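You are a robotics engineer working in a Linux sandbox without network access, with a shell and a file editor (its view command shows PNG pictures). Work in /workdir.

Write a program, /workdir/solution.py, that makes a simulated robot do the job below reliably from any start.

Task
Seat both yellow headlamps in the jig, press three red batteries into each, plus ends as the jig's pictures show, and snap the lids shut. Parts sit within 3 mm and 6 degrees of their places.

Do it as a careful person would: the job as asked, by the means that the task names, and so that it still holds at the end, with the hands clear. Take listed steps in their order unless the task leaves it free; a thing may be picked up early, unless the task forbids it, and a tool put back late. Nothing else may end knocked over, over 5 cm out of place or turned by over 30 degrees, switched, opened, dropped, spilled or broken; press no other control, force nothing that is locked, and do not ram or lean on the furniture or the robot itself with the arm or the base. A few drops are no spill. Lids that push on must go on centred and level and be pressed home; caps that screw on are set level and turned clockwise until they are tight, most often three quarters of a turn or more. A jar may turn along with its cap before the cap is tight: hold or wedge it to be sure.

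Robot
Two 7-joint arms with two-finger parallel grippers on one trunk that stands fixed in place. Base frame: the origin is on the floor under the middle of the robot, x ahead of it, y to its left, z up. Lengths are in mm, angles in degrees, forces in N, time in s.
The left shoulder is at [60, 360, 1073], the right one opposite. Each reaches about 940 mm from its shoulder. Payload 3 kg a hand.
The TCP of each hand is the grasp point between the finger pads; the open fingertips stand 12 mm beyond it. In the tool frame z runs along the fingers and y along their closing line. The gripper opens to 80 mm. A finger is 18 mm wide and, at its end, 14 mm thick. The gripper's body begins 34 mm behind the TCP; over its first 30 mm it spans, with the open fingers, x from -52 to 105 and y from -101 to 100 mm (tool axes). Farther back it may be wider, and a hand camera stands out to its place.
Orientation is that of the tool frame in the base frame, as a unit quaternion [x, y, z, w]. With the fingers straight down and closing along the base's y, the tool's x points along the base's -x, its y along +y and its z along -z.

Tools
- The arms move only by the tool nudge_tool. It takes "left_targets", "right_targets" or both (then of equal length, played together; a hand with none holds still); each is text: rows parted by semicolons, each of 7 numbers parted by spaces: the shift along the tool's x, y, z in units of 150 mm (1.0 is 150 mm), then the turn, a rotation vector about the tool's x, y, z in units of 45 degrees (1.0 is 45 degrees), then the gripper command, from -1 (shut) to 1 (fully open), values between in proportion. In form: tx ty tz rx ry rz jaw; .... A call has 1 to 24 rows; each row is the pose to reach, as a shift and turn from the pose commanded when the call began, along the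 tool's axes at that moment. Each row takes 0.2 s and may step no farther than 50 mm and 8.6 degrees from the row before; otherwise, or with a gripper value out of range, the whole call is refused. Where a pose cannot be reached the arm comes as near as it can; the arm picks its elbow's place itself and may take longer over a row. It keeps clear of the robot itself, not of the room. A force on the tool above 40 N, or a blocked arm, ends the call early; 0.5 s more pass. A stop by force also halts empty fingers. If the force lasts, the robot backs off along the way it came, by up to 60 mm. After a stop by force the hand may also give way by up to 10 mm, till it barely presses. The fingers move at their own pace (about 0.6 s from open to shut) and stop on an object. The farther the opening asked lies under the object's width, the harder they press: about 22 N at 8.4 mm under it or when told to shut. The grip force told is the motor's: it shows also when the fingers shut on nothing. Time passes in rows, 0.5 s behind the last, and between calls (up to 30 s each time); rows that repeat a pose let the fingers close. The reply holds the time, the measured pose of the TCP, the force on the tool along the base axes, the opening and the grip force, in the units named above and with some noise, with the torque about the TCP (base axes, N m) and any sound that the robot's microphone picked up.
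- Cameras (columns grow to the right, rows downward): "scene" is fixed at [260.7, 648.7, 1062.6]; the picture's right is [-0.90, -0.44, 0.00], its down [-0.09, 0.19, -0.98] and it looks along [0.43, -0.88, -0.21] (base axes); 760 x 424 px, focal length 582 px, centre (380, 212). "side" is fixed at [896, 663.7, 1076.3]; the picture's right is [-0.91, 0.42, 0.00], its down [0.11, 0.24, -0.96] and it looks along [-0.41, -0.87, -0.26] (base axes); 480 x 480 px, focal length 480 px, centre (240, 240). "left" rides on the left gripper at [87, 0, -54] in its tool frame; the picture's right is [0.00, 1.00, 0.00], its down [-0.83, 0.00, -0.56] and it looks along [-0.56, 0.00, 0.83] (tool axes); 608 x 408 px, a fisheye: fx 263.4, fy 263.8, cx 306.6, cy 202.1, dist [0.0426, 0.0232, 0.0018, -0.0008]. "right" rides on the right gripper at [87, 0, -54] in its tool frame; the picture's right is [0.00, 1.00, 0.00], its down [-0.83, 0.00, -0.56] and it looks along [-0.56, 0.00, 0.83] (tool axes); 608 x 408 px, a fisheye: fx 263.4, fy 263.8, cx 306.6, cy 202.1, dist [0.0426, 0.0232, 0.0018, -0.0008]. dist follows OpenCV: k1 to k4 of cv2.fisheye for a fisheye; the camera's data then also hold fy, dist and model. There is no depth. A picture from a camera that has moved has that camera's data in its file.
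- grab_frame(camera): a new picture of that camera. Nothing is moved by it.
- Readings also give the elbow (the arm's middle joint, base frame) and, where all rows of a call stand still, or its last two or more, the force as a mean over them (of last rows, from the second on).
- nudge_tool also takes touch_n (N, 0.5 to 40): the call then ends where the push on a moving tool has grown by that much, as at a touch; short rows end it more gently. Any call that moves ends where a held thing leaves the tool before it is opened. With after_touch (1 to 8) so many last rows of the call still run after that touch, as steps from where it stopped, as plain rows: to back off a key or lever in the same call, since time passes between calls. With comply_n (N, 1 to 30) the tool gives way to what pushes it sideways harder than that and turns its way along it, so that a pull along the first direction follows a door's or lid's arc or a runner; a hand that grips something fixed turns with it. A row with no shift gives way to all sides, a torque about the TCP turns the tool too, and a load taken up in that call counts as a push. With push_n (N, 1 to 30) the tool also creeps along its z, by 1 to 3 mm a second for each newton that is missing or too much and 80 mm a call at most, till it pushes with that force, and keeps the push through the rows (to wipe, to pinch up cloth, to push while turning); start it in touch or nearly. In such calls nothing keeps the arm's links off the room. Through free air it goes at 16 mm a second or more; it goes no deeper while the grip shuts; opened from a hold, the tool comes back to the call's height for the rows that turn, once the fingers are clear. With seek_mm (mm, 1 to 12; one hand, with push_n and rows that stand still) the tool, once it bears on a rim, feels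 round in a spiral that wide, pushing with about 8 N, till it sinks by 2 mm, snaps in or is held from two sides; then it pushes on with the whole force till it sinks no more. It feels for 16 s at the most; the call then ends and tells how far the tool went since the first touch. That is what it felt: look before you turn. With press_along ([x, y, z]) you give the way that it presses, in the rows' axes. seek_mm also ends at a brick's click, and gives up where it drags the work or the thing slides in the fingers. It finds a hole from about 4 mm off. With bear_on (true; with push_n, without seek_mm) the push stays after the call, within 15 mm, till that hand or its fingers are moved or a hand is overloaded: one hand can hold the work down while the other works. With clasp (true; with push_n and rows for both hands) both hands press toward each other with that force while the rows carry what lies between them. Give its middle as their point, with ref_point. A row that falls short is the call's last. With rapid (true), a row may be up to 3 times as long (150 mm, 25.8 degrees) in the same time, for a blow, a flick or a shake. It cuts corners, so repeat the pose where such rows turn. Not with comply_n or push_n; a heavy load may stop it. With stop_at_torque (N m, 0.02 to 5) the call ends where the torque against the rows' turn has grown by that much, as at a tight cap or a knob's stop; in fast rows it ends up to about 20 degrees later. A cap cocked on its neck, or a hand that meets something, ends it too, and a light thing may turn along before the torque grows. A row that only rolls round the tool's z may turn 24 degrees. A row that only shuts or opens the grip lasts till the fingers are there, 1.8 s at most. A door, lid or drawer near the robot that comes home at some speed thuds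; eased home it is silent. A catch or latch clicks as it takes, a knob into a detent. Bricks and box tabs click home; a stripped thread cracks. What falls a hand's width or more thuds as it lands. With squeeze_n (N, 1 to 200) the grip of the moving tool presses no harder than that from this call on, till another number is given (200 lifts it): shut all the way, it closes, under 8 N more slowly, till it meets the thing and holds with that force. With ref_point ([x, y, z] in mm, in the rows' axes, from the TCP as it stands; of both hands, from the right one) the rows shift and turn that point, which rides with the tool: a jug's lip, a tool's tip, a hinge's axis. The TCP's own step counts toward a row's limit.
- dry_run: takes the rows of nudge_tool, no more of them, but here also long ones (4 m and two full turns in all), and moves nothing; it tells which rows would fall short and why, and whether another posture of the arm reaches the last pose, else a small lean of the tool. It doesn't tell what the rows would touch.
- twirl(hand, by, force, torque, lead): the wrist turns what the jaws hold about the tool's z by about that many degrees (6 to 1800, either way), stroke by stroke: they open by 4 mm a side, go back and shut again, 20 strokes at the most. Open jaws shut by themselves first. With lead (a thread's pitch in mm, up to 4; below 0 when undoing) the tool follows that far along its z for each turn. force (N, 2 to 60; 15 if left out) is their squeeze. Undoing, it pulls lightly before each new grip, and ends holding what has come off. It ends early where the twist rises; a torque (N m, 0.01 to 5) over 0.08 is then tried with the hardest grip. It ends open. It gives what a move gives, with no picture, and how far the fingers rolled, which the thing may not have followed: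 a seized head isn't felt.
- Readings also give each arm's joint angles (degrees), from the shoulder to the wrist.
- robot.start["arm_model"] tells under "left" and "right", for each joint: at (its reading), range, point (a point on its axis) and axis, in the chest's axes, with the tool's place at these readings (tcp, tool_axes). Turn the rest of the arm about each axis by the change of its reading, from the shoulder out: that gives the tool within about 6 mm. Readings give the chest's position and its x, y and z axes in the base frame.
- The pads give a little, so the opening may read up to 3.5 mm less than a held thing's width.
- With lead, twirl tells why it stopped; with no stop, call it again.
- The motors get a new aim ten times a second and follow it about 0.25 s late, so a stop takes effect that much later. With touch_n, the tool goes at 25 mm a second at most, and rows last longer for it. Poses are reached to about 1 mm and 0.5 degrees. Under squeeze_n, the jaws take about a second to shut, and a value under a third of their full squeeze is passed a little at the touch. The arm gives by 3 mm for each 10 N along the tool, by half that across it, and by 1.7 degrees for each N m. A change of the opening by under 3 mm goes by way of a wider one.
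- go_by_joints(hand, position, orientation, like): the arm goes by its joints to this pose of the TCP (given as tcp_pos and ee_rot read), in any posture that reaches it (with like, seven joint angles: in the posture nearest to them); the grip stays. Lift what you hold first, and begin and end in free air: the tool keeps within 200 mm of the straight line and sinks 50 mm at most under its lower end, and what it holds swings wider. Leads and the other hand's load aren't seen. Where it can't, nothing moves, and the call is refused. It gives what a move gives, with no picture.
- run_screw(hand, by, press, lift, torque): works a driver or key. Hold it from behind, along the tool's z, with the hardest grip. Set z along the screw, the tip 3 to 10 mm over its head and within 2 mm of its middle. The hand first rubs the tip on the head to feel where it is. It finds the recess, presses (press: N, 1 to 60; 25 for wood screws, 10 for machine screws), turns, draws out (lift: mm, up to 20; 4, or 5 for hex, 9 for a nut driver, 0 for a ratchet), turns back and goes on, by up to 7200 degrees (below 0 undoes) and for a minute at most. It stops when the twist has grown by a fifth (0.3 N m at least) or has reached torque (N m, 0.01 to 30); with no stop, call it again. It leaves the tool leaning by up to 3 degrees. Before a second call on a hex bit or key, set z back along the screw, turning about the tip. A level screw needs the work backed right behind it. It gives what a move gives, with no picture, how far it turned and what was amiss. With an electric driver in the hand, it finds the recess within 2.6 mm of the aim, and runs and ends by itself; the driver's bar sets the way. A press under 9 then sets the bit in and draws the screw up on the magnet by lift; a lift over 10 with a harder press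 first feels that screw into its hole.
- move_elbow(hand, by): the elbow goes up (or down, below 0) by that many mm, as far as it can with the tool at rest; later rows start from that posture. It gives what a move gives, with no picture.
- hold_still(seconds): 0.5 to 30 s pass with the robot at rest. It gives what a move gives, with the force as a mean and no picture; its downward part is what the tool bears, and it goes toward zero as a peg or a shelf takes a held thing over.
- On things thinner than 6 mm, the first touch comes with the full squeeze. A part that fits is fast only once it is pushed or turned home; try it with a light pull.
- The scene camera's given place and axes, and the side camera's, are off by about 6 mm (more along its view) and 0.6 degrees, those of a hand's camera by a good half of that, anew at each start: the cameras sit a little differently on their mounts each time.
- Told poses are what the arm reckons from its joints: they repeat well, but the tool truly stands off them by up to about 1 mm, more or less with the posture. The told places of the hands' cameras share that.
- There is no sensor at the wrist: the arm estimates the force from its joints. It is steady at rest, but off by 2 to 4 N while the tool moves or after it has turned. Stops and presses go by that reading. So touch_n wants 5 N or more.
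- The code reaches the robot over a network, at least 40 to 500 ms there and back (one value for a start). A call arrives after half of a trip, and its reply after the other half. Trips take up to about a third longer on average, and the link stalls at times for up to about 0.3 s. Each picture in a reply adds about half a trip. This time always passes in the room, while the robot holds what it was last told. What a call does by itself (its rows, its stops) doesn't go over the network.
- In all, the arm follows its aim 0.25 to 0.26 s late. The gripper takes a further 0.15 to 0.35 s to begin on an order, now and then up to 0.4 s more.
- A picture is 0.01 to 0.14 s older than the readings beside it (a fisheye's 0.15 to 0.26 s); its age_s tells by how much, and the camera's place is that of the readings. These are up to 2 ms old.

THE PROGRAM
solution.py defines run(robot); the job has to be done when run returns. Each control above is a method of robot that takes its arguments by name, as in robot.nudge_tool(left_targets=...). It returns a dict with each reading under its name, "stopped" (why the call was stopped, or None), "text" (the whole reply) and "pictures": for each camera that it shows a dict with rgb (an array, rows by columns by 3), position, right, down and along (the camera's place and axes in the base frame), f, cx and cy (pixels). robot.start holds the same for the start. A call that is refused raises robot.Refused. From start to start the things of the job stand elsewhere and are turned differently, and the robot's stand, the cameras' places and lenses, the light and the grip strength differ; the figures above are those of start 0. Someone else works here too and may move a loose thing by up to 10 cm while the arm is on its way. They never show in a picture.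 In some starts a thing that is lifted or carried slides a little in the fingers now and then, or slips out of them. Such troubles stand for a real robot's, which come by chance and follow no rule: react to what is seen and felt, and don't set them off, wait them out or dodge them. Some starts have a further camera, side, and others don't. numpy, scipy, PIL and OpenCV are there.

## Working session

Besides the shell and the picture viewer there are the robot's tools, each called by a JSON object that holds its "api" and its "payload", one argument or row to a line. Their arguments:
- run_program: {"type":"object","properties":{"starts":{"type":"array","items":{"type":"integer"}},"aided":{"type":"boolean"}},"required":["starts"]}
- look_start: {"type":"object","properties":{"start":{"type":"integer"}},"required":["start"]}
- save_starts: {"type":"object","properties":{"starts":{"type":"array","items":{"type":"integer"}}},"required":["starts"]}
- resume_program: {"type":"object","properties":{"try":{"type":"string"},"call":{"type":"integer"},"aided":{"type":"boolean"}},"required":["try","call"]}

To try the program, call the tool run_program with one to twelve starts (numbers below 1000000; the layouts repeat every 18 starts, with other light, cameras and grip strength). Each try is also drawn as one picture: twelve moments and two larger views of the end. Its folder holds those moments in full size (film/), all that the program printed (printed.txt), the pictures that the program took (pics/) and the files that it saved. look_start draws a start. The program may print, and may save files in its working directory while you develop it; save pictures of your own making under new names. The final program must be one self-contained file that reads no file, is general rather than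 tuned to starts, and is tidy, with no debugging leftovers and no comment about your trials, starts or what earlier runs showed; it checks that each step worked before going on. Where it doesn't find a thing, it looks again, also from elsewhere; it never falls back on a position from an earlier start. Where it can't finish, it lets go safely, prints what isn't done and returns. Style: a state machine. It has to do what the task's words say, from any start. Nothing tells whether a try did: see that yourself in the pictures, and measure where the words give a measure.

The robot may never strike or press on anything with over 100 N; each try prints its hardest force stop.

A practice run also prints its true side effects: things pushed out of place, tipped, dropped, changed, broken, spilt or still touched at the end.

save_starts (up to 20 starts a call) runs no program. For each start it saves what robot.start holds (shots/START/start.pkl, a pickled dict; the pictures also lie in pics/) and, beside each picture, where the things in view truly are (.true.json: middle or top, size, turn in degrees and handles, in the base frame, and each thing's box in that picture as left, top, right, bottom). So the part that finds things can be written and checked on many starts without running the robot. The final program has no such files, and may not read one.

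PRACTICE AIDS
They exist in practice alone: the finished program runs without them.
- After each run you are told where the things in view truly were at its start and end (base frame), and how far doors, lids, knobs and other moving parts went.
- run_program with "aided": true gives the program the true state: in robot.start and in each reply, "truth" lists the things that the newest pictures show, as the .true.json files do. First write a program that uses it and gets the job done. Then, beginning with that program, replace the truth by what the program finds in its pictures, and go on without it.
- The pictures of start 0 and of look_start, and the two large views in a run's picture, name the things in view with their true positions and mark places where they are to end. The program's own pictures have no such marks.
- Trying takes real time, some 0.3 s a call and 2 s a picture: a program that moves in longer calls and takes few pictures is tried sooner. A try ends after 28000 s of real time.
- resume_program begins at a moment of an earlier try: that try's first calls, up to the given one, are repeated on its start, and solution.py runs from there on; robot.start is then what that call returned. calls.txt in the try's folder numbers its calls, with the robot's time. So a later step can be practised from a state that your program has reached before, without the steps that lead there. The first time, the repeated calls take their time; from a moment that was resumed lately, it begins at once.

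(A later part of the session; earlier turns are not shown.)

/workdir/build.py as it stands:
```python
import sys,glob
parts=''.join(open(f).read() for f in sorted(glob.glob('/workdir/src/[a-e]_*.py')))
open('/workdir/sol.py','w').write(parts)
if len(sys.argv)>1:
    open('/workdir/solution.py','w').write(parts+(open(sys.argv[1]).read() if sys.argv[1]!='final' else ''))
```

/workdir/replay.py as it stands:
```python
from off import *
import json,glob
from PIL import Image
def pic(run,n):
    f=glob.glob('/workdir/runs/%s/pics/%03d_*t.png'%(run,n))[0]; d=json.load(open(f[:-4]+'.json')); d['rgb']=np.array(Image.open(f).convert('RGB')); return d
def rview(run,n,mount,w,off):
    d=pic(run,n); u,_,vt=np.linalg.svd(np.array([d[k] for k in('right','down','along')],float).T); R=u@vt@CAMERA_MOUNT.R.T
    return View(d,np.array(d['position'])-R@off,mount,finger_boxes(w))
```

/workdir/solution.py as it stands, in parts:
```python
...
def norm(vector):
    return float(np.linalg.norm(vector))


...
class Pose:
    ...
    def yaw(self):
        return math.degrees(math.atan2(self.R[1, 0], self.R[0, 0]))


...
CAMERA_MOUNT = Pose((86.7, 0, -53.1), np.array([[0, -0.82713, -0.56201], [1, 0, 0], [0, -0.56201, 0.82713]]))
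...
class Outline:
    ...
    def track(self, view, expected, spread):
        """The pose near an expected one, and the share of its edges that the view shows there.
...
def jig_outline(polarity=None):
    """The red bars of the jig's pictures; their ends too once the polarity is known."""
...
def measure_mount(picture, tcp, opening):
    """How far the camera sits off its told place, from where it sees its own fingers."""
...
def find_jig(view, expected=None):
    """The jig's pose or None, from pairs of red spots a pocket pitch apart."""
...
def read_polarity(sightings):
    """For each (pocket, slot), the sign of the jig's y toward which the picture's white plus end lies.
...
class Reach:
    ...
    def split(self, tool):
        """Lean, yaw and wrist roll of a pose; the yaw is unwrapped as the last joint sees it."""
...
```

View /workdir/tmp/lids030.png

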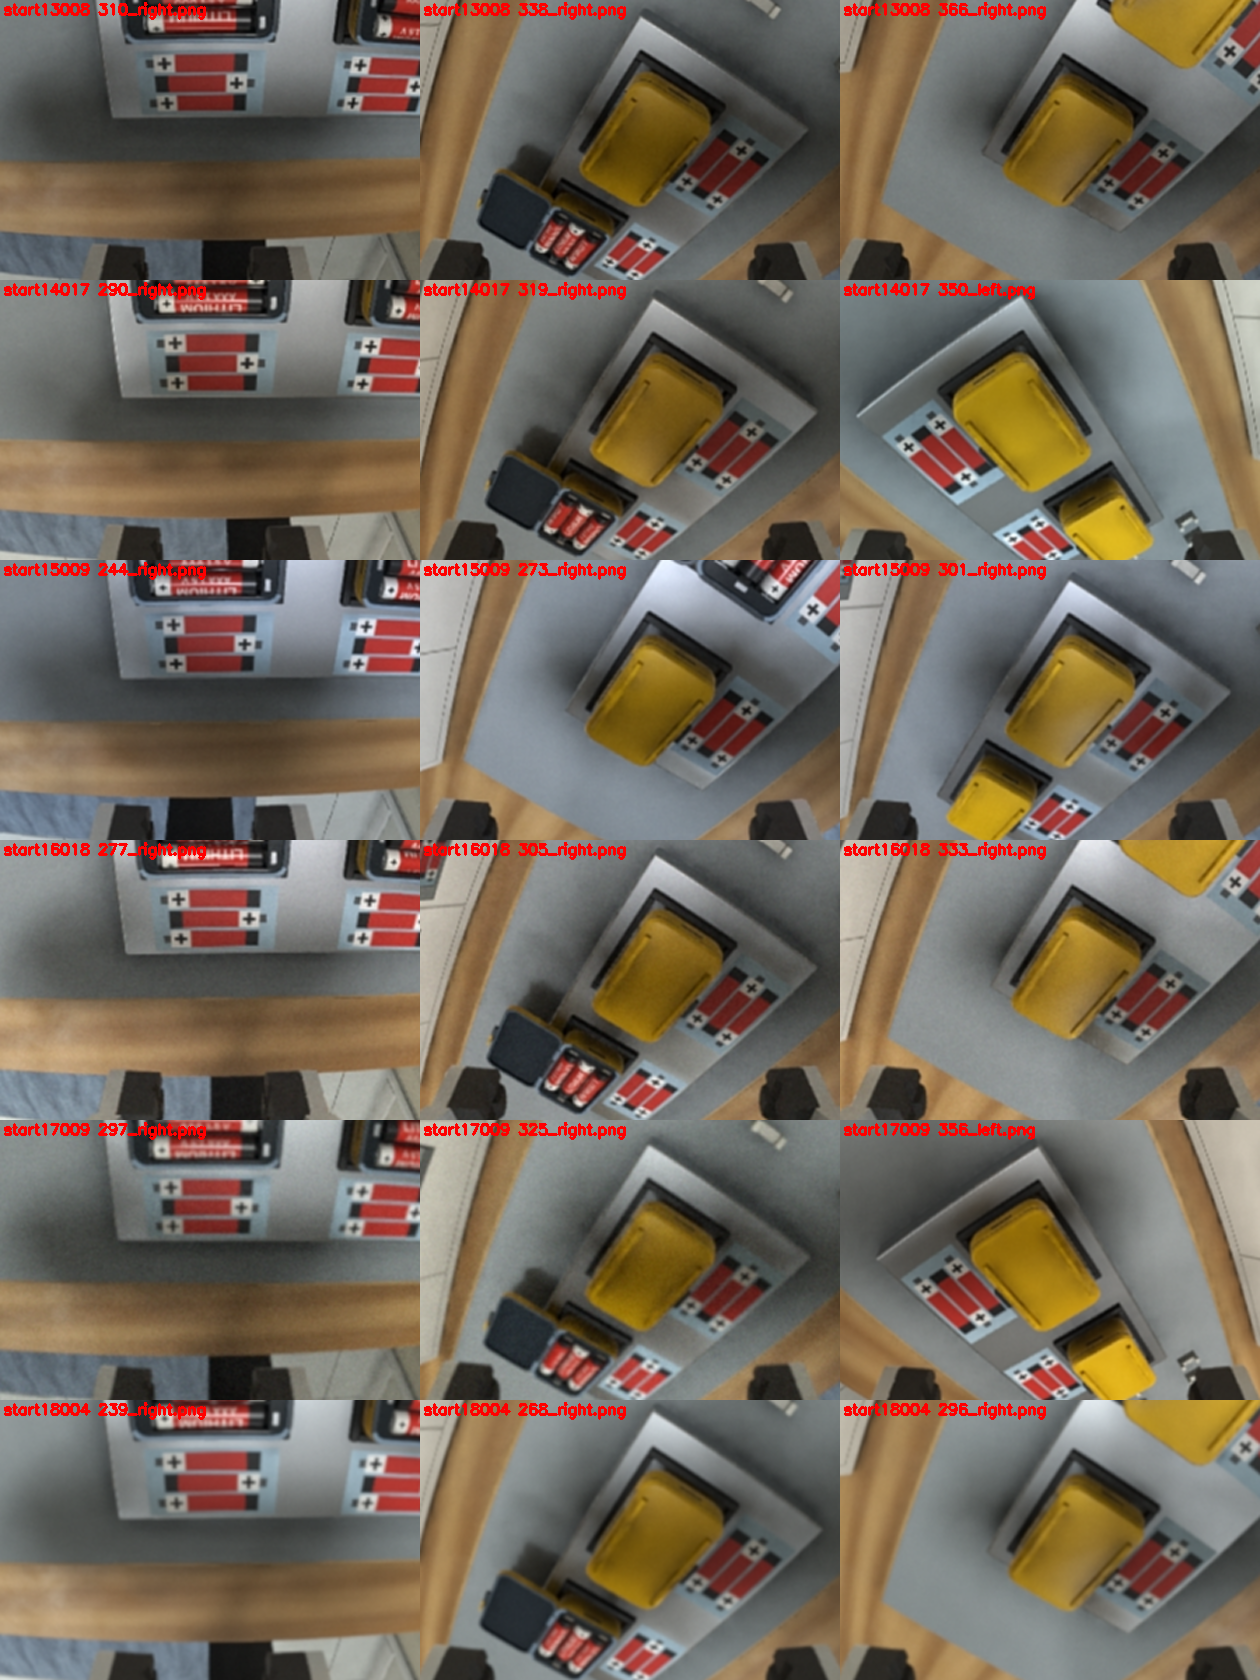

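```bash
cd /workdir && cat src/e_job.py
```

```text
# ---------------------------------------------------------------------------- the job

POCKETS, SLOTS = (0, 1), (0, 1, 2)
MOST_STEPS, MOST_SETBACKS, MOST_SEARCHES = 400, 30, 8
SLIDES = {"lamp": np.r_[2.5, 0.3, 2.5, 0, 6, 0.3],      # how far a held thing may shift and turn, in its own axes
          "battery": np.r_[0.3, 2, 1.5, 0, 1.5, 1]}
SEARCH_SPOTS = ((-90, 0), (-90, -230), (60, -250), (-90, 250), (50, 220), (60, 0))      # round the jig's foot
POCKET_TRIES = ((0, 0), (-1.2, 0), (1.2, 0), (0, 1.8), (0, -1.8), (-2.3, 0), (2.3, 0))   # round a lamp's target
LID_PRESS_ANGLE = 32.0                      # from here on a lid is pressed shut from above


class State(enum.Enum):
    """Each value names the method of Job that runs the state and returns the next one."""
    LOCATE = "locate"
    SEARCH = "search"
    CHECK_JIG = "check_jig"
    CHOOSE = "choose"
    LOOK = "look"
    AIM = "aim"
    TOW = "tow"
    GRASP = "grasp"
    CARRY = "carry"
    SET_DOWN = "set_down"
    SEAT_LAMP = "seat_lamp"
    LAY_BATTERY = "lay_battery"
    PRESS_BATTERY = "press_battery"
    INSPECT = "inspect"
    SWING_LID = "swing_lid"
    SNAP_LID = "snap_lid"
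    CHECK_LID = "check_lid"
    RECOVER = "recover"
    GIVE_UP = "give_up"
    FINISH = "finish"


@dataclass
class Seat:
    """A lamp that sits in a pocket of the jig."""
    pose: Pose
    lid: float = 180.0
    laid: set = field(default_factory=set)      # slots in which a battery lies the right way round
    pressed: set = field(default_factory=set)   # those of them where it was then pressed home
    inspected: bool = True
    doubts: int = 0                             # views in a row that did not show what should be there
    closing: bool = False                       # work on the lid has begun
    latched: bool = False                       # the lid has clicked or come fully home
    shut: bool = False                          # and has been seen to stay down

    def boxes(self):
        return carried(self.pose, lamp_boxes(self.lid))


class Job:
    """The state machine, with what is known about the bench."""

    def __init__(self, robot):
        self.robot = robot
        self.arms = {name: Arm(robot, name) for name in ("left", "right")}
        self.arm = self.bench = self.polarity = None
        self.loose, self.seats = [], {}
        self.thing = self.step = self.pocket = self.last_view = None
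        self.setbacks, self.searches, self.stalled, self.jig_in_doubt = 0, 0, False, False

    def run(self):
        """Step from state to state; a setback leads to RECOVER, and too many of them to GIVE_UP."""
        state, endings = State.LOCATE, (State.GIVE_UP, State.FINISH)
        for steps in itertools.count():
            if state not in endings and (steps > MOST_STEPS or self.setbacks > MOST_SETBACKS):
                state = State.GIVE_UP
            try:
                state = getattr(self, state.value)()
            except (Setback, self.robot.Refused) as setback:
                print(f"Setback in {state.name}: {setback}")
                self.setbacks, self.stalled = self.setbacks + 1, isinstance(setback, Stall)
                state = None if state in endings else State.RECOVER
            if state is None:
                break
        print("Not done: " + "; ".join(self.undone()) if self.undone() else "Both headlamps are loaded and shut.")

    def undone(self):
        """What is left of the job, in words."""
        items = []
        for pocket, side in zip(POCKETS, ("right", "left")):
            seat = self.seats.get(pocket)
            if not seat:
                items.append(f"no headlamp is seated, loaded and shut in the {side} pocket")
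            elif len(seat.pressed) < len(SLOTS):
                items.append(f"the {side} headlamp has only {len(seat.pressed)} of its 3 batteries and is open")
            elif not seat.shut:
                items.append(f"the {side} headlamp is loaded but its lid is not shut")
        return items

    # ------------------------------------------------------------------------ moving and seeing

    def planner(self, ignore=None, room=2.5):
        rows = [self.bench.boxes()] + [thing.boxes() for thing in self.loose if thing is not ignore]
        rows += [seat.boxes()[:2 if seat is ignore else None] for seat in self.seats.values()]
        return Planner({name: arm.reach for name, arm in self.arms.items()}, self.bench, np.vstack(rows), room)

    def travel(self, goal, jaw=None):
        """Take the working arm to a pose by a free way."""
        corners = self.arm.reach.route(self.arm.tool, goal, self.arm.body(jaw), self.planner().roomy)
        if corners is None:
            raise Blocked(f"the {self.arm.name} arm has no free way")
        self.arm.move(corners, jaw)

    def park(self):
        """Draw the working arm back: out of the things' way in a line, then by its joints."""
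        arm = self.arm
        if norm(arm.tool.p - arm.reach.rest.p) > 20:
            way = arm.reach.line(arm.tool, arm.reach.rest)
            if arm.tool.p[2] < arm.reach.rest.p[2] - 60 or norm(arm.tool.p - arm.reach.rest.p) > 250:
                self.travel(way[(len(way) - 1) // 2])
            arm.fold()

    def use(self, hand):
        """Make one arm the working one, after the other has drawn back."""
        for self.arm in self.arms.values():
            if self.arm.name != hand:
                self.park()
        self.arm = self.arms[hand]

    def handy(self, point):
        """The hand for work at a point: the one at work, unless the other is clearly nearer."""
        return min(self.arms.values(), key=lambda arm: norm(point - arm.reach.shoulder) - 130 * (arm is self.arm)).name

    def look_at(self, hand, point, distance, sight=-Z, near=None, jaw=80.0):
        """A view of a point, from a pose that is handy to `near` or to where the hand is."""
        self.use(hand)
        body, planner = self.arm.body(jaw), self.planner()
        for tool in itertools.islice(planner.lookouts(hand, near or self.arm.tool, point, distance, body, sight), 6):
            corners = self.arm.reach.route(self.arm.tool, tool, body, planner.roomy)
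            if corners:
                self.arm.move(corners, jaw)
                return self.arm.view()
        raise Blocked(f"the {hand} camera cannot be brought to its mark")

    def notice(self, view, kind, farthest):
        """Bring the loose things of a kind up to date with a view.  On a seated lamp, only steep views count."""
        eye, planner = view.camera.p, self.planner()
        if kind == "lamp":
            found = [pose for pose in find_lamps(view, self.bench, farthest)
                     if all(norm(pose.p - seat.pose.p) > 18 for seat in self.seats.values())]
        else:
            found = [pose for pose in find_batteries(view, self.bench, farthest) if not self.in_slot(pose, eye)]
        found = [pose for pose in found if not self.bench.over_lamp(pose.p) or angle_between(eye - pose.p, Z) < 35]
        known = [thing for thing in self.loose if thing.kind == kind]
        outdated = [thing for thing in known if norm(thing.middle() - eye) < min(0.85 * farthest, 1.3 * thing.seen_from)
                    and view.shows(thing.middle()) and planner.in_sight(eye, thing.middle() + 4 * Z)]
        self.loose = [thing for thing in self.loose if thing not in outdated]
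        for pose in found:
            fresh = Thing(kind, pose, norm(pose.p - eye))
            twin = min(known, key=fresh.mismatch, default=None)
            if twin and fresh.mismatch(twin) < 1:
                known.remove(twin)
                if twin in outdated or fresh.seen_from < twin.seen_from:
                    twin.pose, twin.seen_from = fresh.pose, fresh.seen_from
                fresh = twin
            if fresh not in self.loose:
                self.loose.append(fresh)

    def in_slot(self, pose, eye):
        """Whether a battery seen from `eye` is one that lies in its slot."""
        slots = [self.target((pocket, slot)) for pocket, seat in self.seats.items() for slot in seat.laid]
        rays = [(slot.inverse() @ eye, slot.inverse() @ pose.p) for slot in slots]
        return any(np.all(np.abs(a + (b - a) * (1 - a[2]) / (b[2] - a[2])) < (12, 4, 2)) for a, b in rays)

    def target(self, place):
        """Where a lamp or battery belongs for a place, which is (pocket,) or (pocket, slot)."""
        if len(place) == 1:
            return self.bench.pocket(place[0])
        lamp = self.seats[place[0]].pose if place[0] in self.seats else self.bench.pocket(place[0])
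        return slot_pose(lamp, place[1], self.polarity[place])

    def places(self, kind):
        """The places that still wait for a thing of this kind."""
        if kind == "lamp":
            return [(pocket,) for pocket in POCKETS if pocket not in self.seats]
        taken = {(pocket, slot) for pocket, seat in self.seats.items() for slot in seat.laid}
        return [place for place in itertools.product(POCKETS, SLOTS) if place not in taken]

    def ready(self, kind):
        """Those of them that may be filled now.  The middle slot comes first: its battery guides the other two in."""
        places = self.places(kind)
        return [place for place in places if kind == "lamp" or place[1] == 1 or (place[0], 1) not in places]

    def missing(self, kind):
        """How many things of a kind have yet to be found."""
        return len(self.places(kind)) - sum(thing.kind == kind for thing in self.loose)

    def measure_jig(self, view, expected, spread):
        """The jig stands loose on its board, so it is measured anew where a view shows its pictures.
        Their rows look alike, so a large shift is believed only from a view of them all."""
        pose, support = jig_outline(self.polarity).track(view, expected, np.r_[spread, spread, 0, 0, 0, spread / 3])
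        if support > (0.35 if norm(pose.p - expected.p) < 4 else 0.75):
            self.bench.jig = pose

    def measure_seat(self, view, pocket):
        """A seated lamp has a little play, so it is measured anew before each step."""
        pose, support = RIM.track(view, self.bench.pocket(pocket), np.r_[1.5, 1.5, 0.3, 0.3, 0.3, 1.5])
        seat = self.seats[pocket]
        if support < 0.35:
            seat.doubts += 1
            if seat.doubts > 3 and not self.arm.load:
                del self.seats[pocket]
                self.bench.occupied.remove(pocket)
            raise Setback("the headlamp is not seen in its pocket")
        seat.pose = level(np.r_[pose.p[:2], self.bench.pocket(pocket).p[2]], pose.yaw())

    def shows_battery(self, view, place):
        """Whether a slot holds a battery that points as the jig's picture does."""
        target = self.target(place)
        pose, support = BATTERY.track(view, target.shifted(1.5 * Z), np.r_[1.5, 0.7, 1.5, 0, 5, 1.5])
        in_place = np.all(np.abs(target.inverse() @ pose.p) < (5, 3.5, 7))
        return in_place and support > 0.5 and plus_ahead(view, pose) > 0.2

    # ------------------------------------------------------------------------ finding things

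    def locate(self):
        """Calibrate the cameras, find the jig, its pictures, the leaflet and the parts, and look behind the jig."""
        views = []
        for arm in self.arms.values():
            picture = arm.picture()
            if not arm.calibrate(picture):
                raise Setback(f"the {arm.name} camera does not make out its fingers")
            views.append(arm.view(picture))
        jig = find_jig(views[0]) or find_jig(views[1])
        if not jig:
            raise Setback("the jig is not seen")
        self.bench = Bench(jig)
        self.bench.leaflet = find_leaflet(views, self.bench.table)
        close = [self.look_at(hand, jig @ (-20, 0, 0), 190, jig.R @ (0.3, side, -1))
                 for hand, side in (("left", -0.4), ("right", 0.4))]
        sightings = [(view, pose) for view in close if (pose := find_jig(view, jig))]
        if not sightings:
            raise Setback("the jig is not seen from close by")
        *middle, yaw = np.mean([np.r_[pose.p, pose.yaw()] for _, pose in sightings], axis=0)
        self.bench = Bench(level(middle, yaw))
        self.bench.leaflet = find_leaflet(views + close, self.bench.table)
        if not self.bench.leaflet:
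            raise Setback("the leaflet is not seen")
        self.polarity = read_polarity(sightings)
        for view in views + close:
            self.notice(view, "lamp", 560)
            self.notice(view, "battery", 520)
        self.notice(self.look_at(self.arm.name, self.bench.table @ (85, 0, BOARD_HEIGHT), 220), "battery", 330)
        return State.SEARCH if max(map(self.missing, ("lamp", "battery"))) > 0 else State.CHOOSE

    def search(self):
        """Look over the bench until everything that is still needed has been seen; each round looks differently."""
        self.searches += 1
        if self.searches > MOST_SEARCHES:
            return State.GIVE_UP
        sight = turn(137 * self.searches * Z) @ (0.4, 0, -1)
        spots = [self.bench.table @ (x, y, 0) for x, y in SEARCH_SPOTS]
        for spot in sorted(spots, key=lambda spot: norm(spot - self.arm.tool.p)):
            kinds = [kind for kind in ("lamp", "battery") if self.missing(kind) > 0]
            if not kinds:
                break
            with contextlib.suppress(Blocked):
                view = self.look_at(self.handy(spot), spot, 260, sight)
                for kind in kinds:
                    self.notice(view, kind, 450)
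        return State.CHOOSE

    def check_jig(self):
        """After a setback near the jig, see whether it still stands where it did."""
        before, self.jig_in_doubt = self.bench.jig, False
        sight = turn(137 * self.setbacks * Z) @ (0.25, 0, -1)
        view = self.look_at(self.handy(before.p), before @ (PICTURE_X, 0, 0), 220, sight)
        found = find_jig(view, before)
        if found:
            self.measure_jig(view, Pose(np.r_[found.p[:2], before.p[2]], found.R), 2)
            for seat in self.seats.values():
                seat.pose = self.bench.jig @ before.inverse() @ seat.pose
        return State.CHOOSE

    def choose(self):
        """Lamps first, then batteries, then lids; batteries that the open lids would hem in are moved early."""
        self.thing = self.step = None
        if self.jig_in_doubt:
            return State.CHECK_JIG
        for self.pocket, seat in self.seats.items():
            if not seat.inspected:
                return State.CHECK_LID if seat.closing else State.INSPECT
            if seat.laid - seat.pressed:
                return State.PRESS_BATTERY
        if self.places("lamp"):
            due = [thing for thing in self.loose if thing.kind == "lamp"
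                   or thing.setbacks < 3 + len(self.seats) and self.bench.under_lids(thing.pose.p)]
        elif self.places("battery"):
            due = [thing for thing in self.loose if thing.kind == "battery"]
        else:
            for self.pocket, seat in self.seats.items():
< truncated lines 297-349 >
...t was seen.")
            self.loose = [other for other in self.loose if other is not thing]
            return State.CHOOSE
        if norm((thing.middle() - mark)[:2]) > 20:
            return State.LOOK
        self.settle(thing, [self.last_view])
        self.step = self.plan(thing)
        if not self.step:
            raise Setback(f"no arm can get at the {thing.kind}")
        return State.AIM

    def settle(self, thing, views):
        """A thing that seems to lie flat is fitted again at the height of the surface under it."""
        pose = thing.pose
        height, tilt = self.bench.floor(pose.p) + thing.rest_height(), angle_between(pose.R[:, 2], Z)
        if tilt < 12 and pose.p[2] < height + min(2.5, 4 - tilt / 4) and not self.bench.over_lamp(pose.p):
            flat = level(np.r_[pose.p[:2], height], pose.yaw())
            thing.pose, _ = thing.outline().refine(views, flat, np.r_[5, 5, 0, 0, 0, 8], reaches=(5, 3, 2))

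    def aim(self):
        """Hover over the thing, measure it from this second place too, and plan again."""
        thing, step = self.thing, self.step
        self.use(step.hand)
        self.travel(step.start().shifted(HOVER * step.up()), step.opening())
        views = [self.arm.view(), self.last_view]
        pose, support = triangulate(thing.outline(), views, thing.pose)
        if support.min() < 0.3 or support.max() < 0.5:
            raise Setback(f"the {thing.kind} is not where it was a moment ago")
        thing.pose = pose if thing.kind == "lamp" else Pose(pose.p, upright(pose.R[:, 0]))
        self.settle(thing, views)
        if not self.planner(ignore=thing).confirms(step):
            self.step = self.plan(thing)
            if not self.step:
                raise Setback(f"no arm can get at the {thing.kind}")
            self.use(self.step.hand)
        self.travel(self.step.start().shifted(HOVER / 2 * self.step.up()), self.step.opening())
        return State.TOW if isinstance(self.step, Tow) else State.GRASP

    # ------------------------------------------------------------------------ handling things

    def tow(self):
        """Draw the thing into the open under the shut fingertips."""
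        arm, step = self.arm, self.step
        print(f"Drawing a {step.thing.kind} clear of its neighbours.")
        if not arm.feel(step.start().shifted(-7 * Z)) or arm.tool.p[2] > step.start().p[2] + 3:
            raise Setback(f"the fingertips did not come down on the {step.thing.kind}")
        pressed = arm.tool.shifted(-1.8 * Z)
        arm.play([pressed] * 2)
        arm.play(arm.reach.line(pressed, pressed.shifted(step.stroke), 3.0), touch_n=14)
        arm.rise(HOVER)
        step.thing.pose = step.target
        return State.LOOK

    def grasp(self):
        """Come down round the thing, shut the jaws, check their width and lift."""
        arm, step = self.arm, self.step
        arm.feel(step.start())
        if norm(arm.tool.p - step.start().p) > 2.2:
            raise Setback(f"the fingers met something on their way to the {step.thing.kind}")
        arm.set_jaw(0, squeeze_n=200)
        if not arm.holds(step.grip.width):
            raise Setback(f"the jaws closed to {arm.width:.0f} mm on the {step.thing.kind}")
        self.loose.remove(step.thing)
        arm.load = [step.thing.boxes(step.grip.held.inverse())]
        arm.rise(HOVER, step.up())
        return State.CARRY

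    def carry(self):
        """Bring the load over its target, and measure both there."""
        arm, step = self.arm, self.step
        self.travel(step.end().shifted(HOVER * Z))
        view, pose = arm.view(), arm.tool @ step.grip.held.inverse()
        if not arm.holds(step.grip.width):
            raise Setback(f"the {step.thing.kind} is no longer held")
        if not step.place:
            self.notice(view.without(step.thing.boxes(pose) + margin(6)), "battery", 220)
            others = [thing.boxes() for thing in self.loose]
            if others and clearance(carried(step.end(), arm.body(step.grip.width + 8)), np.vstack(others)) < 1:
                raise Setback("the chosen spot is taken")
            return State.SET_DOWN
        if overlook(step.grip.held) > 12 or step.thing.kind == "battery":
            pose, support = step.thing.outline().track(view, pose, SLIDES[step.thing.kind])
            if support < 0.35:
                raise Setback(f"the {step.thing.kind} has shifted in the fingers")
            seen = pose if step.thing.kind == "lamp" else level(pose.p, pose.yaw())
            step.grip = replace(step.grip, held=seen.inverse() @ arm.tool)
        view = view.without(step.thing.boxes(pose))
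        if step.thing.kind == "battery":
            self.measure_seat(view, step.place[0])
        else:
            self.measure_jig(view, self.bench.jig, 1.2)
        step.target = self.target(step.place)
        return State.LAY_BATTERY if step.thing.kind == "battery" else State.SEAT_LAMP

    def lower(self, beyond, tolerance, tries=((0, 0),)):
        """Lower the load till it touches, or to a little beyond its target, and let go there.
        Where it stops too high, it is lifted for the next try: sliding it about would drag the jig along."""
        arm, step = self.arm, self.step
        for x, y in tries:
            tool = step.end().shifted(step.target.R @ (x, y, 0))
            arm.move([tool.shifted(12 * Z)], step=12)
            arm.feel(tool.shifted(-beyond * Z), 6, 2)
            if arm.tool.p[2] <= tool.p[2] + tolerance:
                break
        if not arm.holds(step.grip.width):
            raise Setback(f"the {step.thing.kind} is no longer held")
        if arm.tool.p[2] > tool.p[2] + tolerance:
            raise Setback(f"the {step.thing.kind} stops {arm.tool.p[2] - tool.p[2]:.0f} mm too high")
        arm.set_jaw(step.grip.width + 8)
        arm.load = []
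        step.thing.pose, step.thing.seen_from = step.target, math.inf
        self.loose.append(step.thing)
        arm.rise(HOVER + 8)

    def set_down(self):
        """Put the load on its spot on the bench; it is looked at anew before its next step."""
        self.lower(3, 8)
        print(f"A {self.step.thing.kind} is moved to a handier spot.")
        return State.CHOOSE

    def seat_lamp(self):
        """Lower the lamp into its pocket, and see that it sits there."""
        lamp, (pocket,) = self.step.thing, self.step.place
        self.lower(4, 3, POCKET_TRIES)
        view = self.look_at(self.arm.name, lamp.pose.p, 170)
        self.measure_jig(view, self.bench.jig, 2.5)
        lamp.pose, support = OPEN_LAMP.track(view, self.bench.pocket(pocket), np.r_[2, 2, 2, 3, 3, 3])
        offset = self.bench.pocket(pocket).inverse() @ lamp.pose
        if support < 0.4 or np.abs(offset.p).max() > 3 or norm(turn_vector(offset.R)) > 5:
            raise Setback("the headlamp does not sit in its pocket")
        self.seats[pocket] = Seat(lamp.pose)
        self.loose = [thing for thing in self.loose if thing is not lamp and self.places(thing.kind)]
        self.bench.occupied.add(pocket)
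        self.measure_seat(view, pocket)
        print("A headlamp is seated.")
        return State.CHOOSE

    def lay_battery(self):
        """Let the battery go in its slot, which is inspected next."""
        pocket, slot = self.step.place
        self.lower(0, 2.5)
        self.loose.remove(self.step.thing)
        self.seats[pocket].laid.add(slot)
        self.seats[pocket].inspected = False
        return State.CHOOSE

    def inspect(self):
        """See which slots hold a battery the right way round, and whether any other lies about."""
        seat = self.seats[self.pocket]
        sight = turn(137 * (self.setbacks + seat.doubts) * Z) @ (0.35 * bool(seat.doubts), 0, -1)
        view = self.look_at(self.handy(seat.pose.p), seat.pose.p, 150, sight, jaw=max(self.arm.jaw, 30))
        self.measure_seat(view, self.pocket)
        seen = {slot for slot in SLOTS if self.shows_battery(view, (self.pocket, slot))}
        if seat.laid - seen and seat.doubts < 2:
            seat.doubts += 1
            return State.INSPECT
        seat.laid, seat.pressed, seat.inspected, seat.doubts = seen, seat.pressed & seen, True, 0
        self.notice(view, "battery", 260)
        return State.CHOOSE

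    def press(self, point, height, depth, force):
        """Press a point of the lamp at work with the shut fingertips; tells how far above it they stopped."""
        seat = self.seats[self.pocket]
        planner = self.planner(ignore=seat)
        options = {hand: planner.press(hand, arm.tool, seat.pose, point, height) for hand, arm in self.arms.items()}
        hand = min(options, key=lambda hand: options[hand][0] + 4 * (self.arms[hand] is not self.arm))
        tool = options[hand][1]
        if tool is None:
            raise Setback("no arm can press there")
        self.use(hand)
        if self.arm.jaw > 0:
            self.travel(tool.shifted((height + 15) * Z), 0)
        self.arm.move([tool.shifted(height * Z)], step=12)
        self.arm.feel(tool.shifted(-depth * Z), force, 2)
        gap, clicked = self.arm.tool.p[2] - tool.p[2], "click" in self.arm.reply["text"]
        self.arm.rise(HOVER + 8)
        return gap, clicked

    def press_battery(self):
        """Press a battery down near its minus end, where it rides on the spring."""
        seat = self.seats[self.pocket]
        slot = min(seat.laid - seat.pressed)
        plus = self.polarity[self.pocket, slot]
        point = np.array([(slot - 1) * SLOT_PITCH - 1.5, -8 * plus, BATTERY_RADIUS - SLOT_DEPTH])
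        gap, _ = self.press(point, 14, 7, 14)
        seat.inspected = False
        if gap > 1.8:
            raise Setback(f"the battery stands {gap:.0f} mm proud of its slot")
        seat.pressed.add(slot)
        print("A battery is pressed in.")
        return State.CHOOSE

    def swing_lid(self):
        """Turn the lid over in strokes; the hand turns with it so that the lamp is not lifted."""
        seat = self.seats[self.pocket]
        seat.closing, seat.inspected = True, False
        planner = self.planner(ignore=seat)
        ways = [(hand, yaw) for hand in self.arms for yaw in (180, 0)]
        hand, yaw = max(ways, key=lambda way: len(planner.lid_stroke(*way, seat.pose, seat.lid, LID_PRESS_ANGLE))
                        + 1.5 * (way[0] == self.handy(seat.pose.p)))
        self.use(hand)
        arm, beside = self.arm, False
        while seat.lid > LID_PRESS_ANGLE + 6:
            arc = planner.lid_stroke(hand, yaw, seat.pose, seat.lid, LID_PRESS_ANGLE)
            if len(arc) < 3:
                raise Setback("no arm can turn the lid")
            if beside:
                arm.move(arc[:1])
            else:
                self.travel(arc[0].shifted((HOVER + 10) * Z), LID_OPENING)
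                if arm.feel(arc[0]):
                    raise Setback("the fingers met something on their way to the lid")
            arm.set_jaw(0, squeeze_n=12)
            if not arm.holds(LAMP_LENGTH):
                raise Setback(f"the jaws closed to {arm.width:.0f} mm on the lid")
            if arm.play(arc[1:] + arc[-1:]):
                raise Setback("the lid does not turn freely")
            seat.lid, beside = seat.lid - 4 * (len(arc) - 1), True
            arm.set_jaw(LID_OPENING, squeeze_n=200)
        arm.rise(HOVER + 8)
        return State.CHECK_LID

    def snap_lid(self):
        """Press the lid down on its catch: it has to click or come fully home."""
        seat = self.seats[self.pocket]
        seat.inspected = False
        gap, clicked = self.press(np.array([-12, 0, LID_HEIGHT]), 30, 7, 16)
        seat.latched = clicked or gap < 0.5
        if not seat.latched:
            raise Setback(f"the lid stops {gap:.0f} mm short of its catch")
        return State.CHECK_LID

    def check_lid(self):
        """See from the side how far the lid stands open."""
        seat = self.seats[self.pocket]
        hand = self.handy(seat.pose.p)
        side = -np.sign(self.arms[hand].reach.shoulder[1]) * (-1) ** seat.doubts
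        view = self.look_at(hand, seat.pose @ (10, 0, 10), 170, seat.pose.R @ (0, side, -1.2))
        seat.lid = lid_angle(view, seat.pose)
        if seat.latched and seat.lid > 10 and not seat.doubts:
            seat.doubts += 1
            return State.CHECK_LID
        seat.latched = seat.shut = seat.latched and seat.lid <= 10
        seat.inspected, seat.doubts = True, 0
        if seat.shut:
            print("A lid is snapped shut.")
        return State.CHOOSE

    # ------------------------------------------------------------------------ setbacks and the end

    def recover(self):
        """Get the hand clear.  A load still held is tried again or put aside; all else is looked at anew."""
        arm, step = self.arm, self.step
        if not self.polarity:
            for arm in sorted(self.arms.values(), key=lambda arm: arm is not self.arm):
                arm.move([Pose(arm.reach.watch, attitude(30 * (self.setbacks % 3 - 1)))], 80)
            return State.LOCATE if self.setbacks < 6 else State.GIVE_UP
        if self.thing:
            self.thing.setbacks += 1
        self.jig_in_doubt |= norm(arm.tool.p - self.bench.jig.p) < 170
        if arm.load and arm.holds(step.grip.width):
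            self.back_off()
            if step.thing.setbacks % 2 == 0 or not step.place:
                self.step = self.stage(step.thing, [(0, step.hand, step.grip)]) or step
            return State.CARRY
        if arm.load:
            point = (arm.tool @ step.grip.held.inverse()).p
            step.thing.pose = level(np.r_[point[:2], self.bench.floor(point) + step.thing.rest_height()])
            self.loose.append(step.thing)
        self.let_go()
        for seat in self.seats.values():
            if len(seat.pressed) < len(SLOTS) and norm(seat.pose.p - arm.tool.p) < 150:
                seat.inspected = False
        return State.CHOOSE

    def back_off(self):
        """Rise clear of the things; an arm that has stalled also goes to rest for a fresh posture."""
        if clearance(carried(self.arm.tool, self.arm.body()), self.planner().roomy) < 14:
            self.arm.rise(HOVER)
        if self.stalled:
            self.park()

    def let_go(self):
        """Open the jaws if they press on anything, and get clear."""
        arm = self.arm
        arm.load = []
        if arm.jaw < arm.width - 3:
            arm.set_jaw(min(arm.width + 8, 80))
        self.back_off()

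    def give_up(self):
        """Lower whatever is still held till it touches, and let go."""
        if not self.polarity:
            return None
        if self.arm.load:
            self.arm.feel(self.arm.tool.shifted((self.bench.table.p[2] - self.arm.tool.p[2]) * Z))
        self.let_go()
        return State.FINISH

    def finish(self):
        """Draw both hands clear."""
        for self.arm in self.arms.values():
            self.park()
        return None


def run(robot):
    Job(robot).run()
```

```bash
cd /workdir && cat off.py && ls runs | tail -8 && ls runs/030_start17009 && cat runs/030_start17009/printed.txt && ls runs/030_start17009/pics/*.png | xargs -n1 basename | tr '\n' ' ' && sed -n 295,352p src/e_job.py
```

```text
import sol
from sol import *
import pickle,time,sys,types
np.set_printoptions(precision=1,suppress=True,linewidth=190)
START=pickle.load(open('/workdir/shots/0/start.pkl','rb'))
def newjob():
    j=Job(types.SimpleNamespace(start=START,Refused=KeyError)); j.arm=j.arms['right']; return j
def fromplan(f):
    d=pickle.load(open(f,'rb')); j=newjob(); j.bench=Bench(Pose(*d['jig'])); j.bench.leaflet=Pose(*d['leaf']); j.polarity=d['pol']; j.arm=j.arms[d['hand']]
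    j.loose=[Thing(k,Pose(p,R),setbacks=n) for k,p,R,n in d['loose']]; j.seats={k:Seat(Pose(p,R),l,laid=f,pressed=set(f)) for k,(p,R,l,f) in d['seats'].items()}
    j.bench.occupied=set(j.seats); return j,j.loose[d["k"]]
def loadv(f):
    d=pickle.load(open(f,'rb')); v=View(d,d['tcp'],d['mount'],finger_boxes(d['w'])); b=None
    if 'jig' in d:
        b=Bench(Pose(*d['jig'])); b.leaflet=d['leaf'] and Pose(*d['leaf'])
    return d,v,b
def desc(s):
    if s is None: return 'NONE'
    if isinstance(s,Tow): return 'tow %s %s'%(s.hand,s.stroke)
    return '%s-%s o%d l%.0f %s c%.1f'%(s.hand[0],s.grip.style,s.grip.opening,angle_between(-Z,s.start().R[:,2]),s.place or s.target.p,s.cost)
029_start4
029_start8
030_start13008
030_start14017
030_start15009
030_start16018
030_start17009
030_start18004
calls.txt
film
film.png
pics
printed.txt
solution.py
A battery is moved to a handier spot.
A headlamp is seated.
A headlamp is seated.
A battery is pressed in.
Drawing a battery clear of its neighbours.
A battery is moved to a handier spot.
A battery is pressed in.
A battery is pressed in.
A battery is pressed in.
A battery is moved to a handier spot.
A battery is pressed in.
A battery is pressed in.
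A lid is snapped shut.
A lid is snapped shut.
Both headlamps are loaded and shut.
000_left.png 000_right.png 000_scene.png 000_side.png 001_left.png 002_right.png 006_left.png 011_right.png 014_right.png 016_right.png 019_right.png 024_left.png 027_left.png 032_right.png 037_left.png 041_left.png 048_left.png 056_left.png 059_left.png 066_left.png 074_left.png 078_left.png 080_left.png 089_left.png 096_left.png 102_right.png 104_right.png 113_right.png 119_right.png 126_right.png 129_right.png 131_right.png 139_right.png 143_right.png 151_right.png 158_right.png 160_right.png 168_right.png 174_right.png 181_right.png 183_right.png 185_right.png 192_right.png 199_right.png 205_right.png 210_left.png 212_left.png 218_left.png 225_left.png 231_left.png 236_right.png 238_right.png 244_right.png 251_right.png 253_right.png 260_right.png 266_right.png 272_right.png 276_right.png 278_right.png 284_right.png 291_right.png 297_right.png 319_right.png 325_right.png 350_left.png 356_left.png         else:
            for self.pocket, seat in self.seats.items():
                if not seat.shut:
                    return State.SWING_LID if seat.lid > LID_PRESS_ANGLE + 15 else State.SNAP_LID
            return State.FINISH
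        if not due:
            return State.SEARCH
        self.thing = min(due, key=self.urgency)
        return State.LOOK

    def urgency(self, thing):
        """Sorts batteries before lamps, then the untroubled, those that lie on a lamp, and the near ones first."""
        return (thing.kind == "lamp", thing.setbacks, not self.bench.over_lamp(thing.pose.p),
                norm(thing.middle() - self.arm.tool.p))

    def plan(self, thing):
        """The next step for a thing: to its place if possible, else to a handier spot, else a tow.
        After a setback, grips with more room are preferred."""
        planner = self.planner(ignore=thing, room=2.5 + 2 * (thing.setbacks % 3))
        picks = planner.picks(thing, self.arms)
        if not any(map(easy, picks)) and (thing.setbacks % 2 or all(grip.cost >= 18 for _, _, grip in picks)):
            tow = None if self.bench.over_lamp(thing.pose.p) else planner.tow(thing)
            if tow or not picks:
                return tow
        picks = [(cost + 2 * (hand != self.arm.name), hand, grip) for cost, hand, grip in picks]
        picks.sort(key=lambda pick: pick[0])
        places, best = self.ready(thing.kind), None
        if thing.kind == "lamp" or not self.places("lamp"):
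            transfers = [planner.direct(thing, picks, self.target(place), place) for place in places]
            best = min(filter(None, transfers), key=lambda transfer: transfer.cost, default=None)
        if best is None:
            best = self.stage(thing, picks[:120])
        return best

    def stage(self, thing, picks):
        """A transfer to a free spot on the bench from which the thing can go on to a place."""
        lamps = [other.pose for other in self.loose if other.kind == "lamp" and other is not thing]
        keep_free = np.vstack([carried(self.bench.pocket(pocket), lamp_boxes()) for pocket in POCKETS]
                              + [box((-35, 70), (-75, 75), (-40, 10), lamp) for lamp in lamps])
        targets = [(self.target(place), place) for place in self.ready(thing.kind)]
        return self.planner(ignore=thing).staged(thing, picks, targets, keep_free)

    def look(self):
        """See the chosen thing and its neighbours from above, and plan the step."""
        thing, mark = self.thing, self.thing.middle()
        draft = self.plan(thing)
        hand, near = (draft.hand, draft.start()) if draft else (self.handy(mark), None)
        sight = turn(137 * thing.setbacks * Z) @ (0.35 * bool(thing.setbacks), 0, -1)
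        self.last_view = self.look_at(hand, mark, 200 if thing.kind == "lamp" else 160, sight, near)
        thing.seen_from = math.inf
        if self.places("lamp"):
            self.notice(self.last_view, "lamp", 330)
        self.notice(self.last_view, "battery", 300)
        if thing not in self.loose or thing.seen_from == math.inf:
            print(f"A {thing.kind} is no longer where it was seen.")
            self.loose = [other for other in self.loose if other is not thing]
            return State.CHOOSE
        if norm((thing.middle() - mark)[:2]) > 20:
```

```bash
cd /workdir && cat src/d_arm.py
```

```text
# ---------------------------------------------------------------------------- arms

REST_JOINTS = [0, -25, 0, 145, 0, 60, 0]


class Setback(Exception):
    """A step did not come out as intended."""


class Stall(Setback):
    """An arm did not get through a move."""


class Blocked(Setback):
    """No free way leads to a pose."""


class Arm:
    """One arm with its gripper and hand camera.  Every move starts from the measured pose."""

    def __init__(self, robot, name):
        self.robot, self.name = robot, name
        model = robot.start["arm_model"][name]
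        chest = Pose(robot.start["chest position"], np.array(robot.start["chest axes"], float).T)
        roll_sense = -np.sign(np.dot(model["axis"][6], model["tool_axes"][2]))
        self.reach = Reach(chest @ model["point"][0], np.sort(roll_sense * np.array(model["range"][6])))
        self.read(robot.start)
        self.jaw = self.width
        self.mount_error = np.zeros(3)
        self.load = []                      # boxes of the held thing, in the tool frame

    def read(self, reply):
        self.reply = reply
        self.tool = Pose(reply[f"{self.name}_tcp_pos"], Rotation.from_quat(reply[f"{self.name}_ee_rot"]).as_matrix())
        self.width = reply[f"{self.name}_gripper_width"]
        self.force = np.array(reply[f"{self.name}_ft_force"], float)

    def play(self, poses, jaw=None, **options):
        """Run through poses, one row each; tells why the robot stopped, or None."""
        self.jaw = self.jaw if jaw is None else jaw
        while poses:
            here, rows = self.tool.inverse(), []
            for pose in poses[:21]:
                step = here @ pose
                row = np.r_[step.p / 150, turn_vector(step.R) / 45, np.clip(self.jaw / 40 - 1, -1, 1)]
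                rows.append(" ".join(f"{value:.5f}" for value in row))
            goal, poses = poses[len(rows) - 1], poses[len(rows):]
            self.read(self.robot.nudge_tool(**{f"{self.name}_targets": "; ".join(rows)}, **options))
            if self.reply["stopped"]:
                return self.reply["stopped"]
            short = norm(goal.p - self.tool.p) > 3 or norm(turn_vector(goal.R.T @ self.tool.R)) > 2
            if short and "out of reach" in self.reply["text"]:
                raise Stall(f"the {self.name} arm fell short of its goal")
        return None

    def move(self, corners, jaw=None, step=45.0):
        """Go through free air by way of some corner poses, with a short rest at each."""
        poses = []
        for start, goal in zip([self.tool] + corners, corners):
            poses += self.reach.line(start, goal, step) + [goal]
        stopped = self.play(poses + corners[-1:], jaw)
        if stopped:
            raise Stall(f"the {self.name} arm was stopped on its way")

    def feel(self, goal, force=7.0, step=4.0):
        """Go slowly to a pose; tells whether a touch ended the move."""
        return bool(self.play(self.reach.line(self.tool, goal, step), touch_n=force))

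    def fold(self):
        """Go to the rest pose by the joints, which brings the elbow back over the shoulder."""
        rest = self.reach.rest
        self.read(self.robot.go_by_joints(hand=self.name, position=rest.p.tolist(), like=REST_JOINTS,
                                          orientation=Rotation.from_matrix(rest.R).as_quat().tolist()))
        if self.reply["stopped"]:
            raise Stall(f"the {self.name} arm was stopped on its way to rest")

    def set_jaw(self, opening, **options):
        self.play([self.tool] * 3, opening, **options)

    def rise(self, height, direction=Z, step=12.0):
        self.move([self.tool.shifted(height * direction)], step=step)

    def body(self, opening=None):
        """Boxes of the hand and its load, for the jaws as they are and as they will be."""
        widths = (self.width, self.width if opening is None else opening)
        return np.vstack([hand_boxes(max(widths), min(widths)), *self.load])

    def picture(self):
        return self.robot.grab_frame(camera=self.name)["pictures"][self.name]

    def view(self, picture=None):
        return View(picture or self.picture(), self.tool.p, self.mount_error, finger_boxes(self.width))

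    def holds(self, width):
        """Whether the jaws have stopped on something this wide; the pads give a little."""
        return width - 3.5 < self.width < width + 1.5

    def calibrate(self, picture):
        """Find the camera's true place from a picture of the open fingers; tells whether that worked."""
        error, support = measure_mount(picture, self.tool.p, self.width)
        if support > 0.6:
            self.mount_error = error
        return support > 0.6
```

```bash
cd /workdir && python build.py >/dev/null; cmp solution.py final_v3.py; cat > jigtrace.py <<'E'
import sys,re
from replay import *
def trace(run):
    fs=sorted(glob.glob('/workdir/runs/%s/pics/*t.png'%run))
    mounts={}
    for n,h in ((1,'left'),(2,'right')):
        d=pic(run,n); u,_,vt=np.linalg.svd(np.array([d[k] for k in('right','down','along')],float).T); R=u@vt@CAMERA_MOUNT.R.T
        mounts[h],s=measure_mount(d,np.array(d['position'])-R@[85.9,0,-53.4],80)
    jig=None; pol=None; out=[]
    for f in fs:
        b=f.split('/')[-1]; n=int(b[:3]); h=b[4:-4]
        if n==0: continue
        v=rview(run,n,mounts[h],80,[85.9,0,-53.4])
        if jig is None:
            jig=find_jig(v); continue
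        if n<5: continue
        if pol is None:
            jig=find_jig(v,jig); pol=read_polarity([(v,jig)])
        if norm(v.camera.p-jig.p)>330: continue
        pose,s=jig_outline(pol).track(v,jig,np.r_[2,2,0,0,0,.7])
        if s>0.5:
            print(b,'%.1f %.1f yaw %.1f  s %.2f'%(pose.p[0],pose.p[1],pose.yaw(),s)); jig=pose
for r in sys.argv[1:]:
    print(r); trace(r)
E
python jigtrace.py 030_start17009 030_start13008
```

```text
030_start17009
006_left.png 718.0 19.6 yaw -0.1  s 1.00
011_right.png 716.3 20.2 yaw -0.2  s 1.00
014_right.png 718.0 20.9 yaw -0.4  s 0.99
016_right.png 719.0 21.0 yaw -0.3  s 0.86
019_right.png 717.0 20.6 yaw -0.2  s 1.00
037_left.png 719.1 18.7 yaw -0.2  s 1.00
048_left.png 718.7 19.9 yaw -0.4  s 1.00
056_left.png 717.6 19.3 yaw -0.2  s 0.99
066_left.png 718.2 19.2 yaw -0.0  s 0.81
074_left.png 717.6 19.0 yaw 0.1  s 1.00
078_left.png 719.8 17.8 yaw 0.1  s 1.00
080_left.png 717.8 14.5 yaw -0.3  s 0.93
089_left.png 717.8 19.3 yaw 0.0  s 1.00
096_left.png 718.1 19.6 yaw 0.2  s 1.00
102_right.png 719.2 20.6 yaw -0.3  s 1.00
104_right.png 719.1 21.1 yaw -0.5  s 0.79
113_right.png 716.0 21.6 yaw -0.3  s 1.00
119_right.png 715.5 22.3 yaw -0.2  s 1.00
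126_right.png 715.5 22.0 yaw -0.2  s 1.00
158_right.png 712.2 22.4 yaw -1.2  s 1.00
160_right.png 712.7 21.2 yaw -1.3  s 1.00
168_right.png 714.6 22.2 yaw -1.2  s 0.59
174_right.png 714.8 21.8 yaw -1.3  s 0.98
181_right.png 714.8 22.0 yaw -1.3  s 1.00
183_right.png 710.5 20.4 yaw -1.1  s 0.89
199_right.png 714.8 22.0 yaw -1.3  s 1.00
205_right.png 714.5 22.0 yaw -1.3  s 1.00
210_left.png 713.9 19.9 yaw -1.3  s 0.99
218_left.png 713.8 19.5 yaw -1.1  s 1.00
225_left.png 714.1 19.9 yaw -1.0  s 1.00
231_left.png 714.3 20.2 yaw -1.0  s 1.00
251_right.png 715.4 21.0 yaw -1.3  s 1.00
253_right.png 715.7 21.1 yaw -1.3  s 0.74
260_right.png 714.2 22.7 yaw -1.3  s 0.62
266_right.png 714.2 22.4 yaw -1.3  s 1.00
272_right.png 714.3 22.5 yaw -1.2  s 1.00
291_right.png 714.2 22.7 yaw -1.2  s 1.00
297_right.png 714.5 22.5 yaw -1.4  s 1.00
319_right.png 714.6 20.0 yaw -1.4  s 0.92
325_right.png 714.7 20.3 yaw -1.6  s 0.93
350_left.png 715.6 19.8 yaw -1.2  s 1.00
356_left.png 715.4 19.7 yaw -1.1  s 1.00
030_start13008
006_left.png 718.1 19.4 yaw 0.1  s 1.00
011_right.png 718.0 20.0 yaw -0.4  s 1.00
014_right.png 719.4 21.6 yaw -0.4  s 1.00
016_right.png 719.8 21.7 yaw -0.4  s 0.99
022_left.png 717.7 18.0 yaw 0.1  s 1.00
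044_right.png 719.2 20.1 yaw -0.4  s 1.00
047_right.png 718.0 19.5 yaw -0.2  s 0.85
064_right.png 717.0 22.7 yaw -0.3  s 1.00
066_right.png 718.2 22.9 yaw -0.5  s 0.86
076_right.png 717.7 21.9 yaw -0.3  s 0.79
083_right.png 717.8 21.8 yaw -0.3  s 0.96
106_left.png 719.0 18.2 yaw -0.1  s 1.00
108_left.png 718.4 20.0 yaw 0.1  s 1.00
117_left.png 719.5 18.5 yaw -0.1  s 0.59
124_left.png 718.8 18.3 yaw -0.0  s 1.00
131_left.png 718.9 18.3 yaw -0.0  s 1.00
135_left.png 717.3 19.4 yaw -0.0  s 1.00
137_left.png 717.8 19.4 yaw -0.1  s 0.91
151_left.png 718.9 20.1 yaw 0.2  s 1.00
153_left.png 719.5 19.3 yaw 0.2  s 1.00
160_left.png 717.8 18.9 yaw 0.1  s 1.00
166_left.png 717.9 18.5 yaw 0.2  s 1.00
173_left.png 718.1 18.2 yaw 0.2  s 1.00
178_right.png 720.3 19.2 yaw -0.3  s 1.00
180_right.png 721.7 20.1 yaw -0.2  s 0.83
193_right.png 720.4 21.9 yaw -0.2  s 1.00
200_right.png 721.1 21.7 yaw -0.2  s 0.92
203_right.png 718.4 19.6 yaw -0.2  s 1.00
221_left.png 719.0 20.2 yaw 0.3  s 1.00
223_left.png 719.2 19.5 yaw 0.1  s 0.93
229_left.png 718.8 18.8 yaw -0.0  s 0.53
236_left.png 719.4 18.4 yaw 0.0  s 1.00
242_left.png 719.4 18.5 yaw 0.1  s 1.00
244_left.png 718.4 17.1 yaw 0.3  s 0.88
256_right.png 720.7 12.1 yaw -0.4  s 0.52
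263_right.png 723.1 20.7 yaw 0.1  s 1.00
265_right.png 723.4 20.1 yaw 0.2  s 0.90
271_right.png 721.8 22.1 yaw 0.2  s 0.81
278_right.png 721.2 22.3 yaw 0.2  s 1.00
284_right.png 721.5 22.4 yaw 0.2  s 0.96
304_right.png 721.3 22.5 yaw 0.2  s 0.98
310_right.png 721.2 22.5 yaw 0.2  s 1.00
332_right.png 722.2 20.9 yaw 0.1  s 1.00
338_right.png 722.4 20.5 yaw 0.1  s 1.00
360_right.png 721.7 21.5 yaw 0.1  s 1.00
366_right.png 721.7 21.4 yaw 0.2  s 1.00
```

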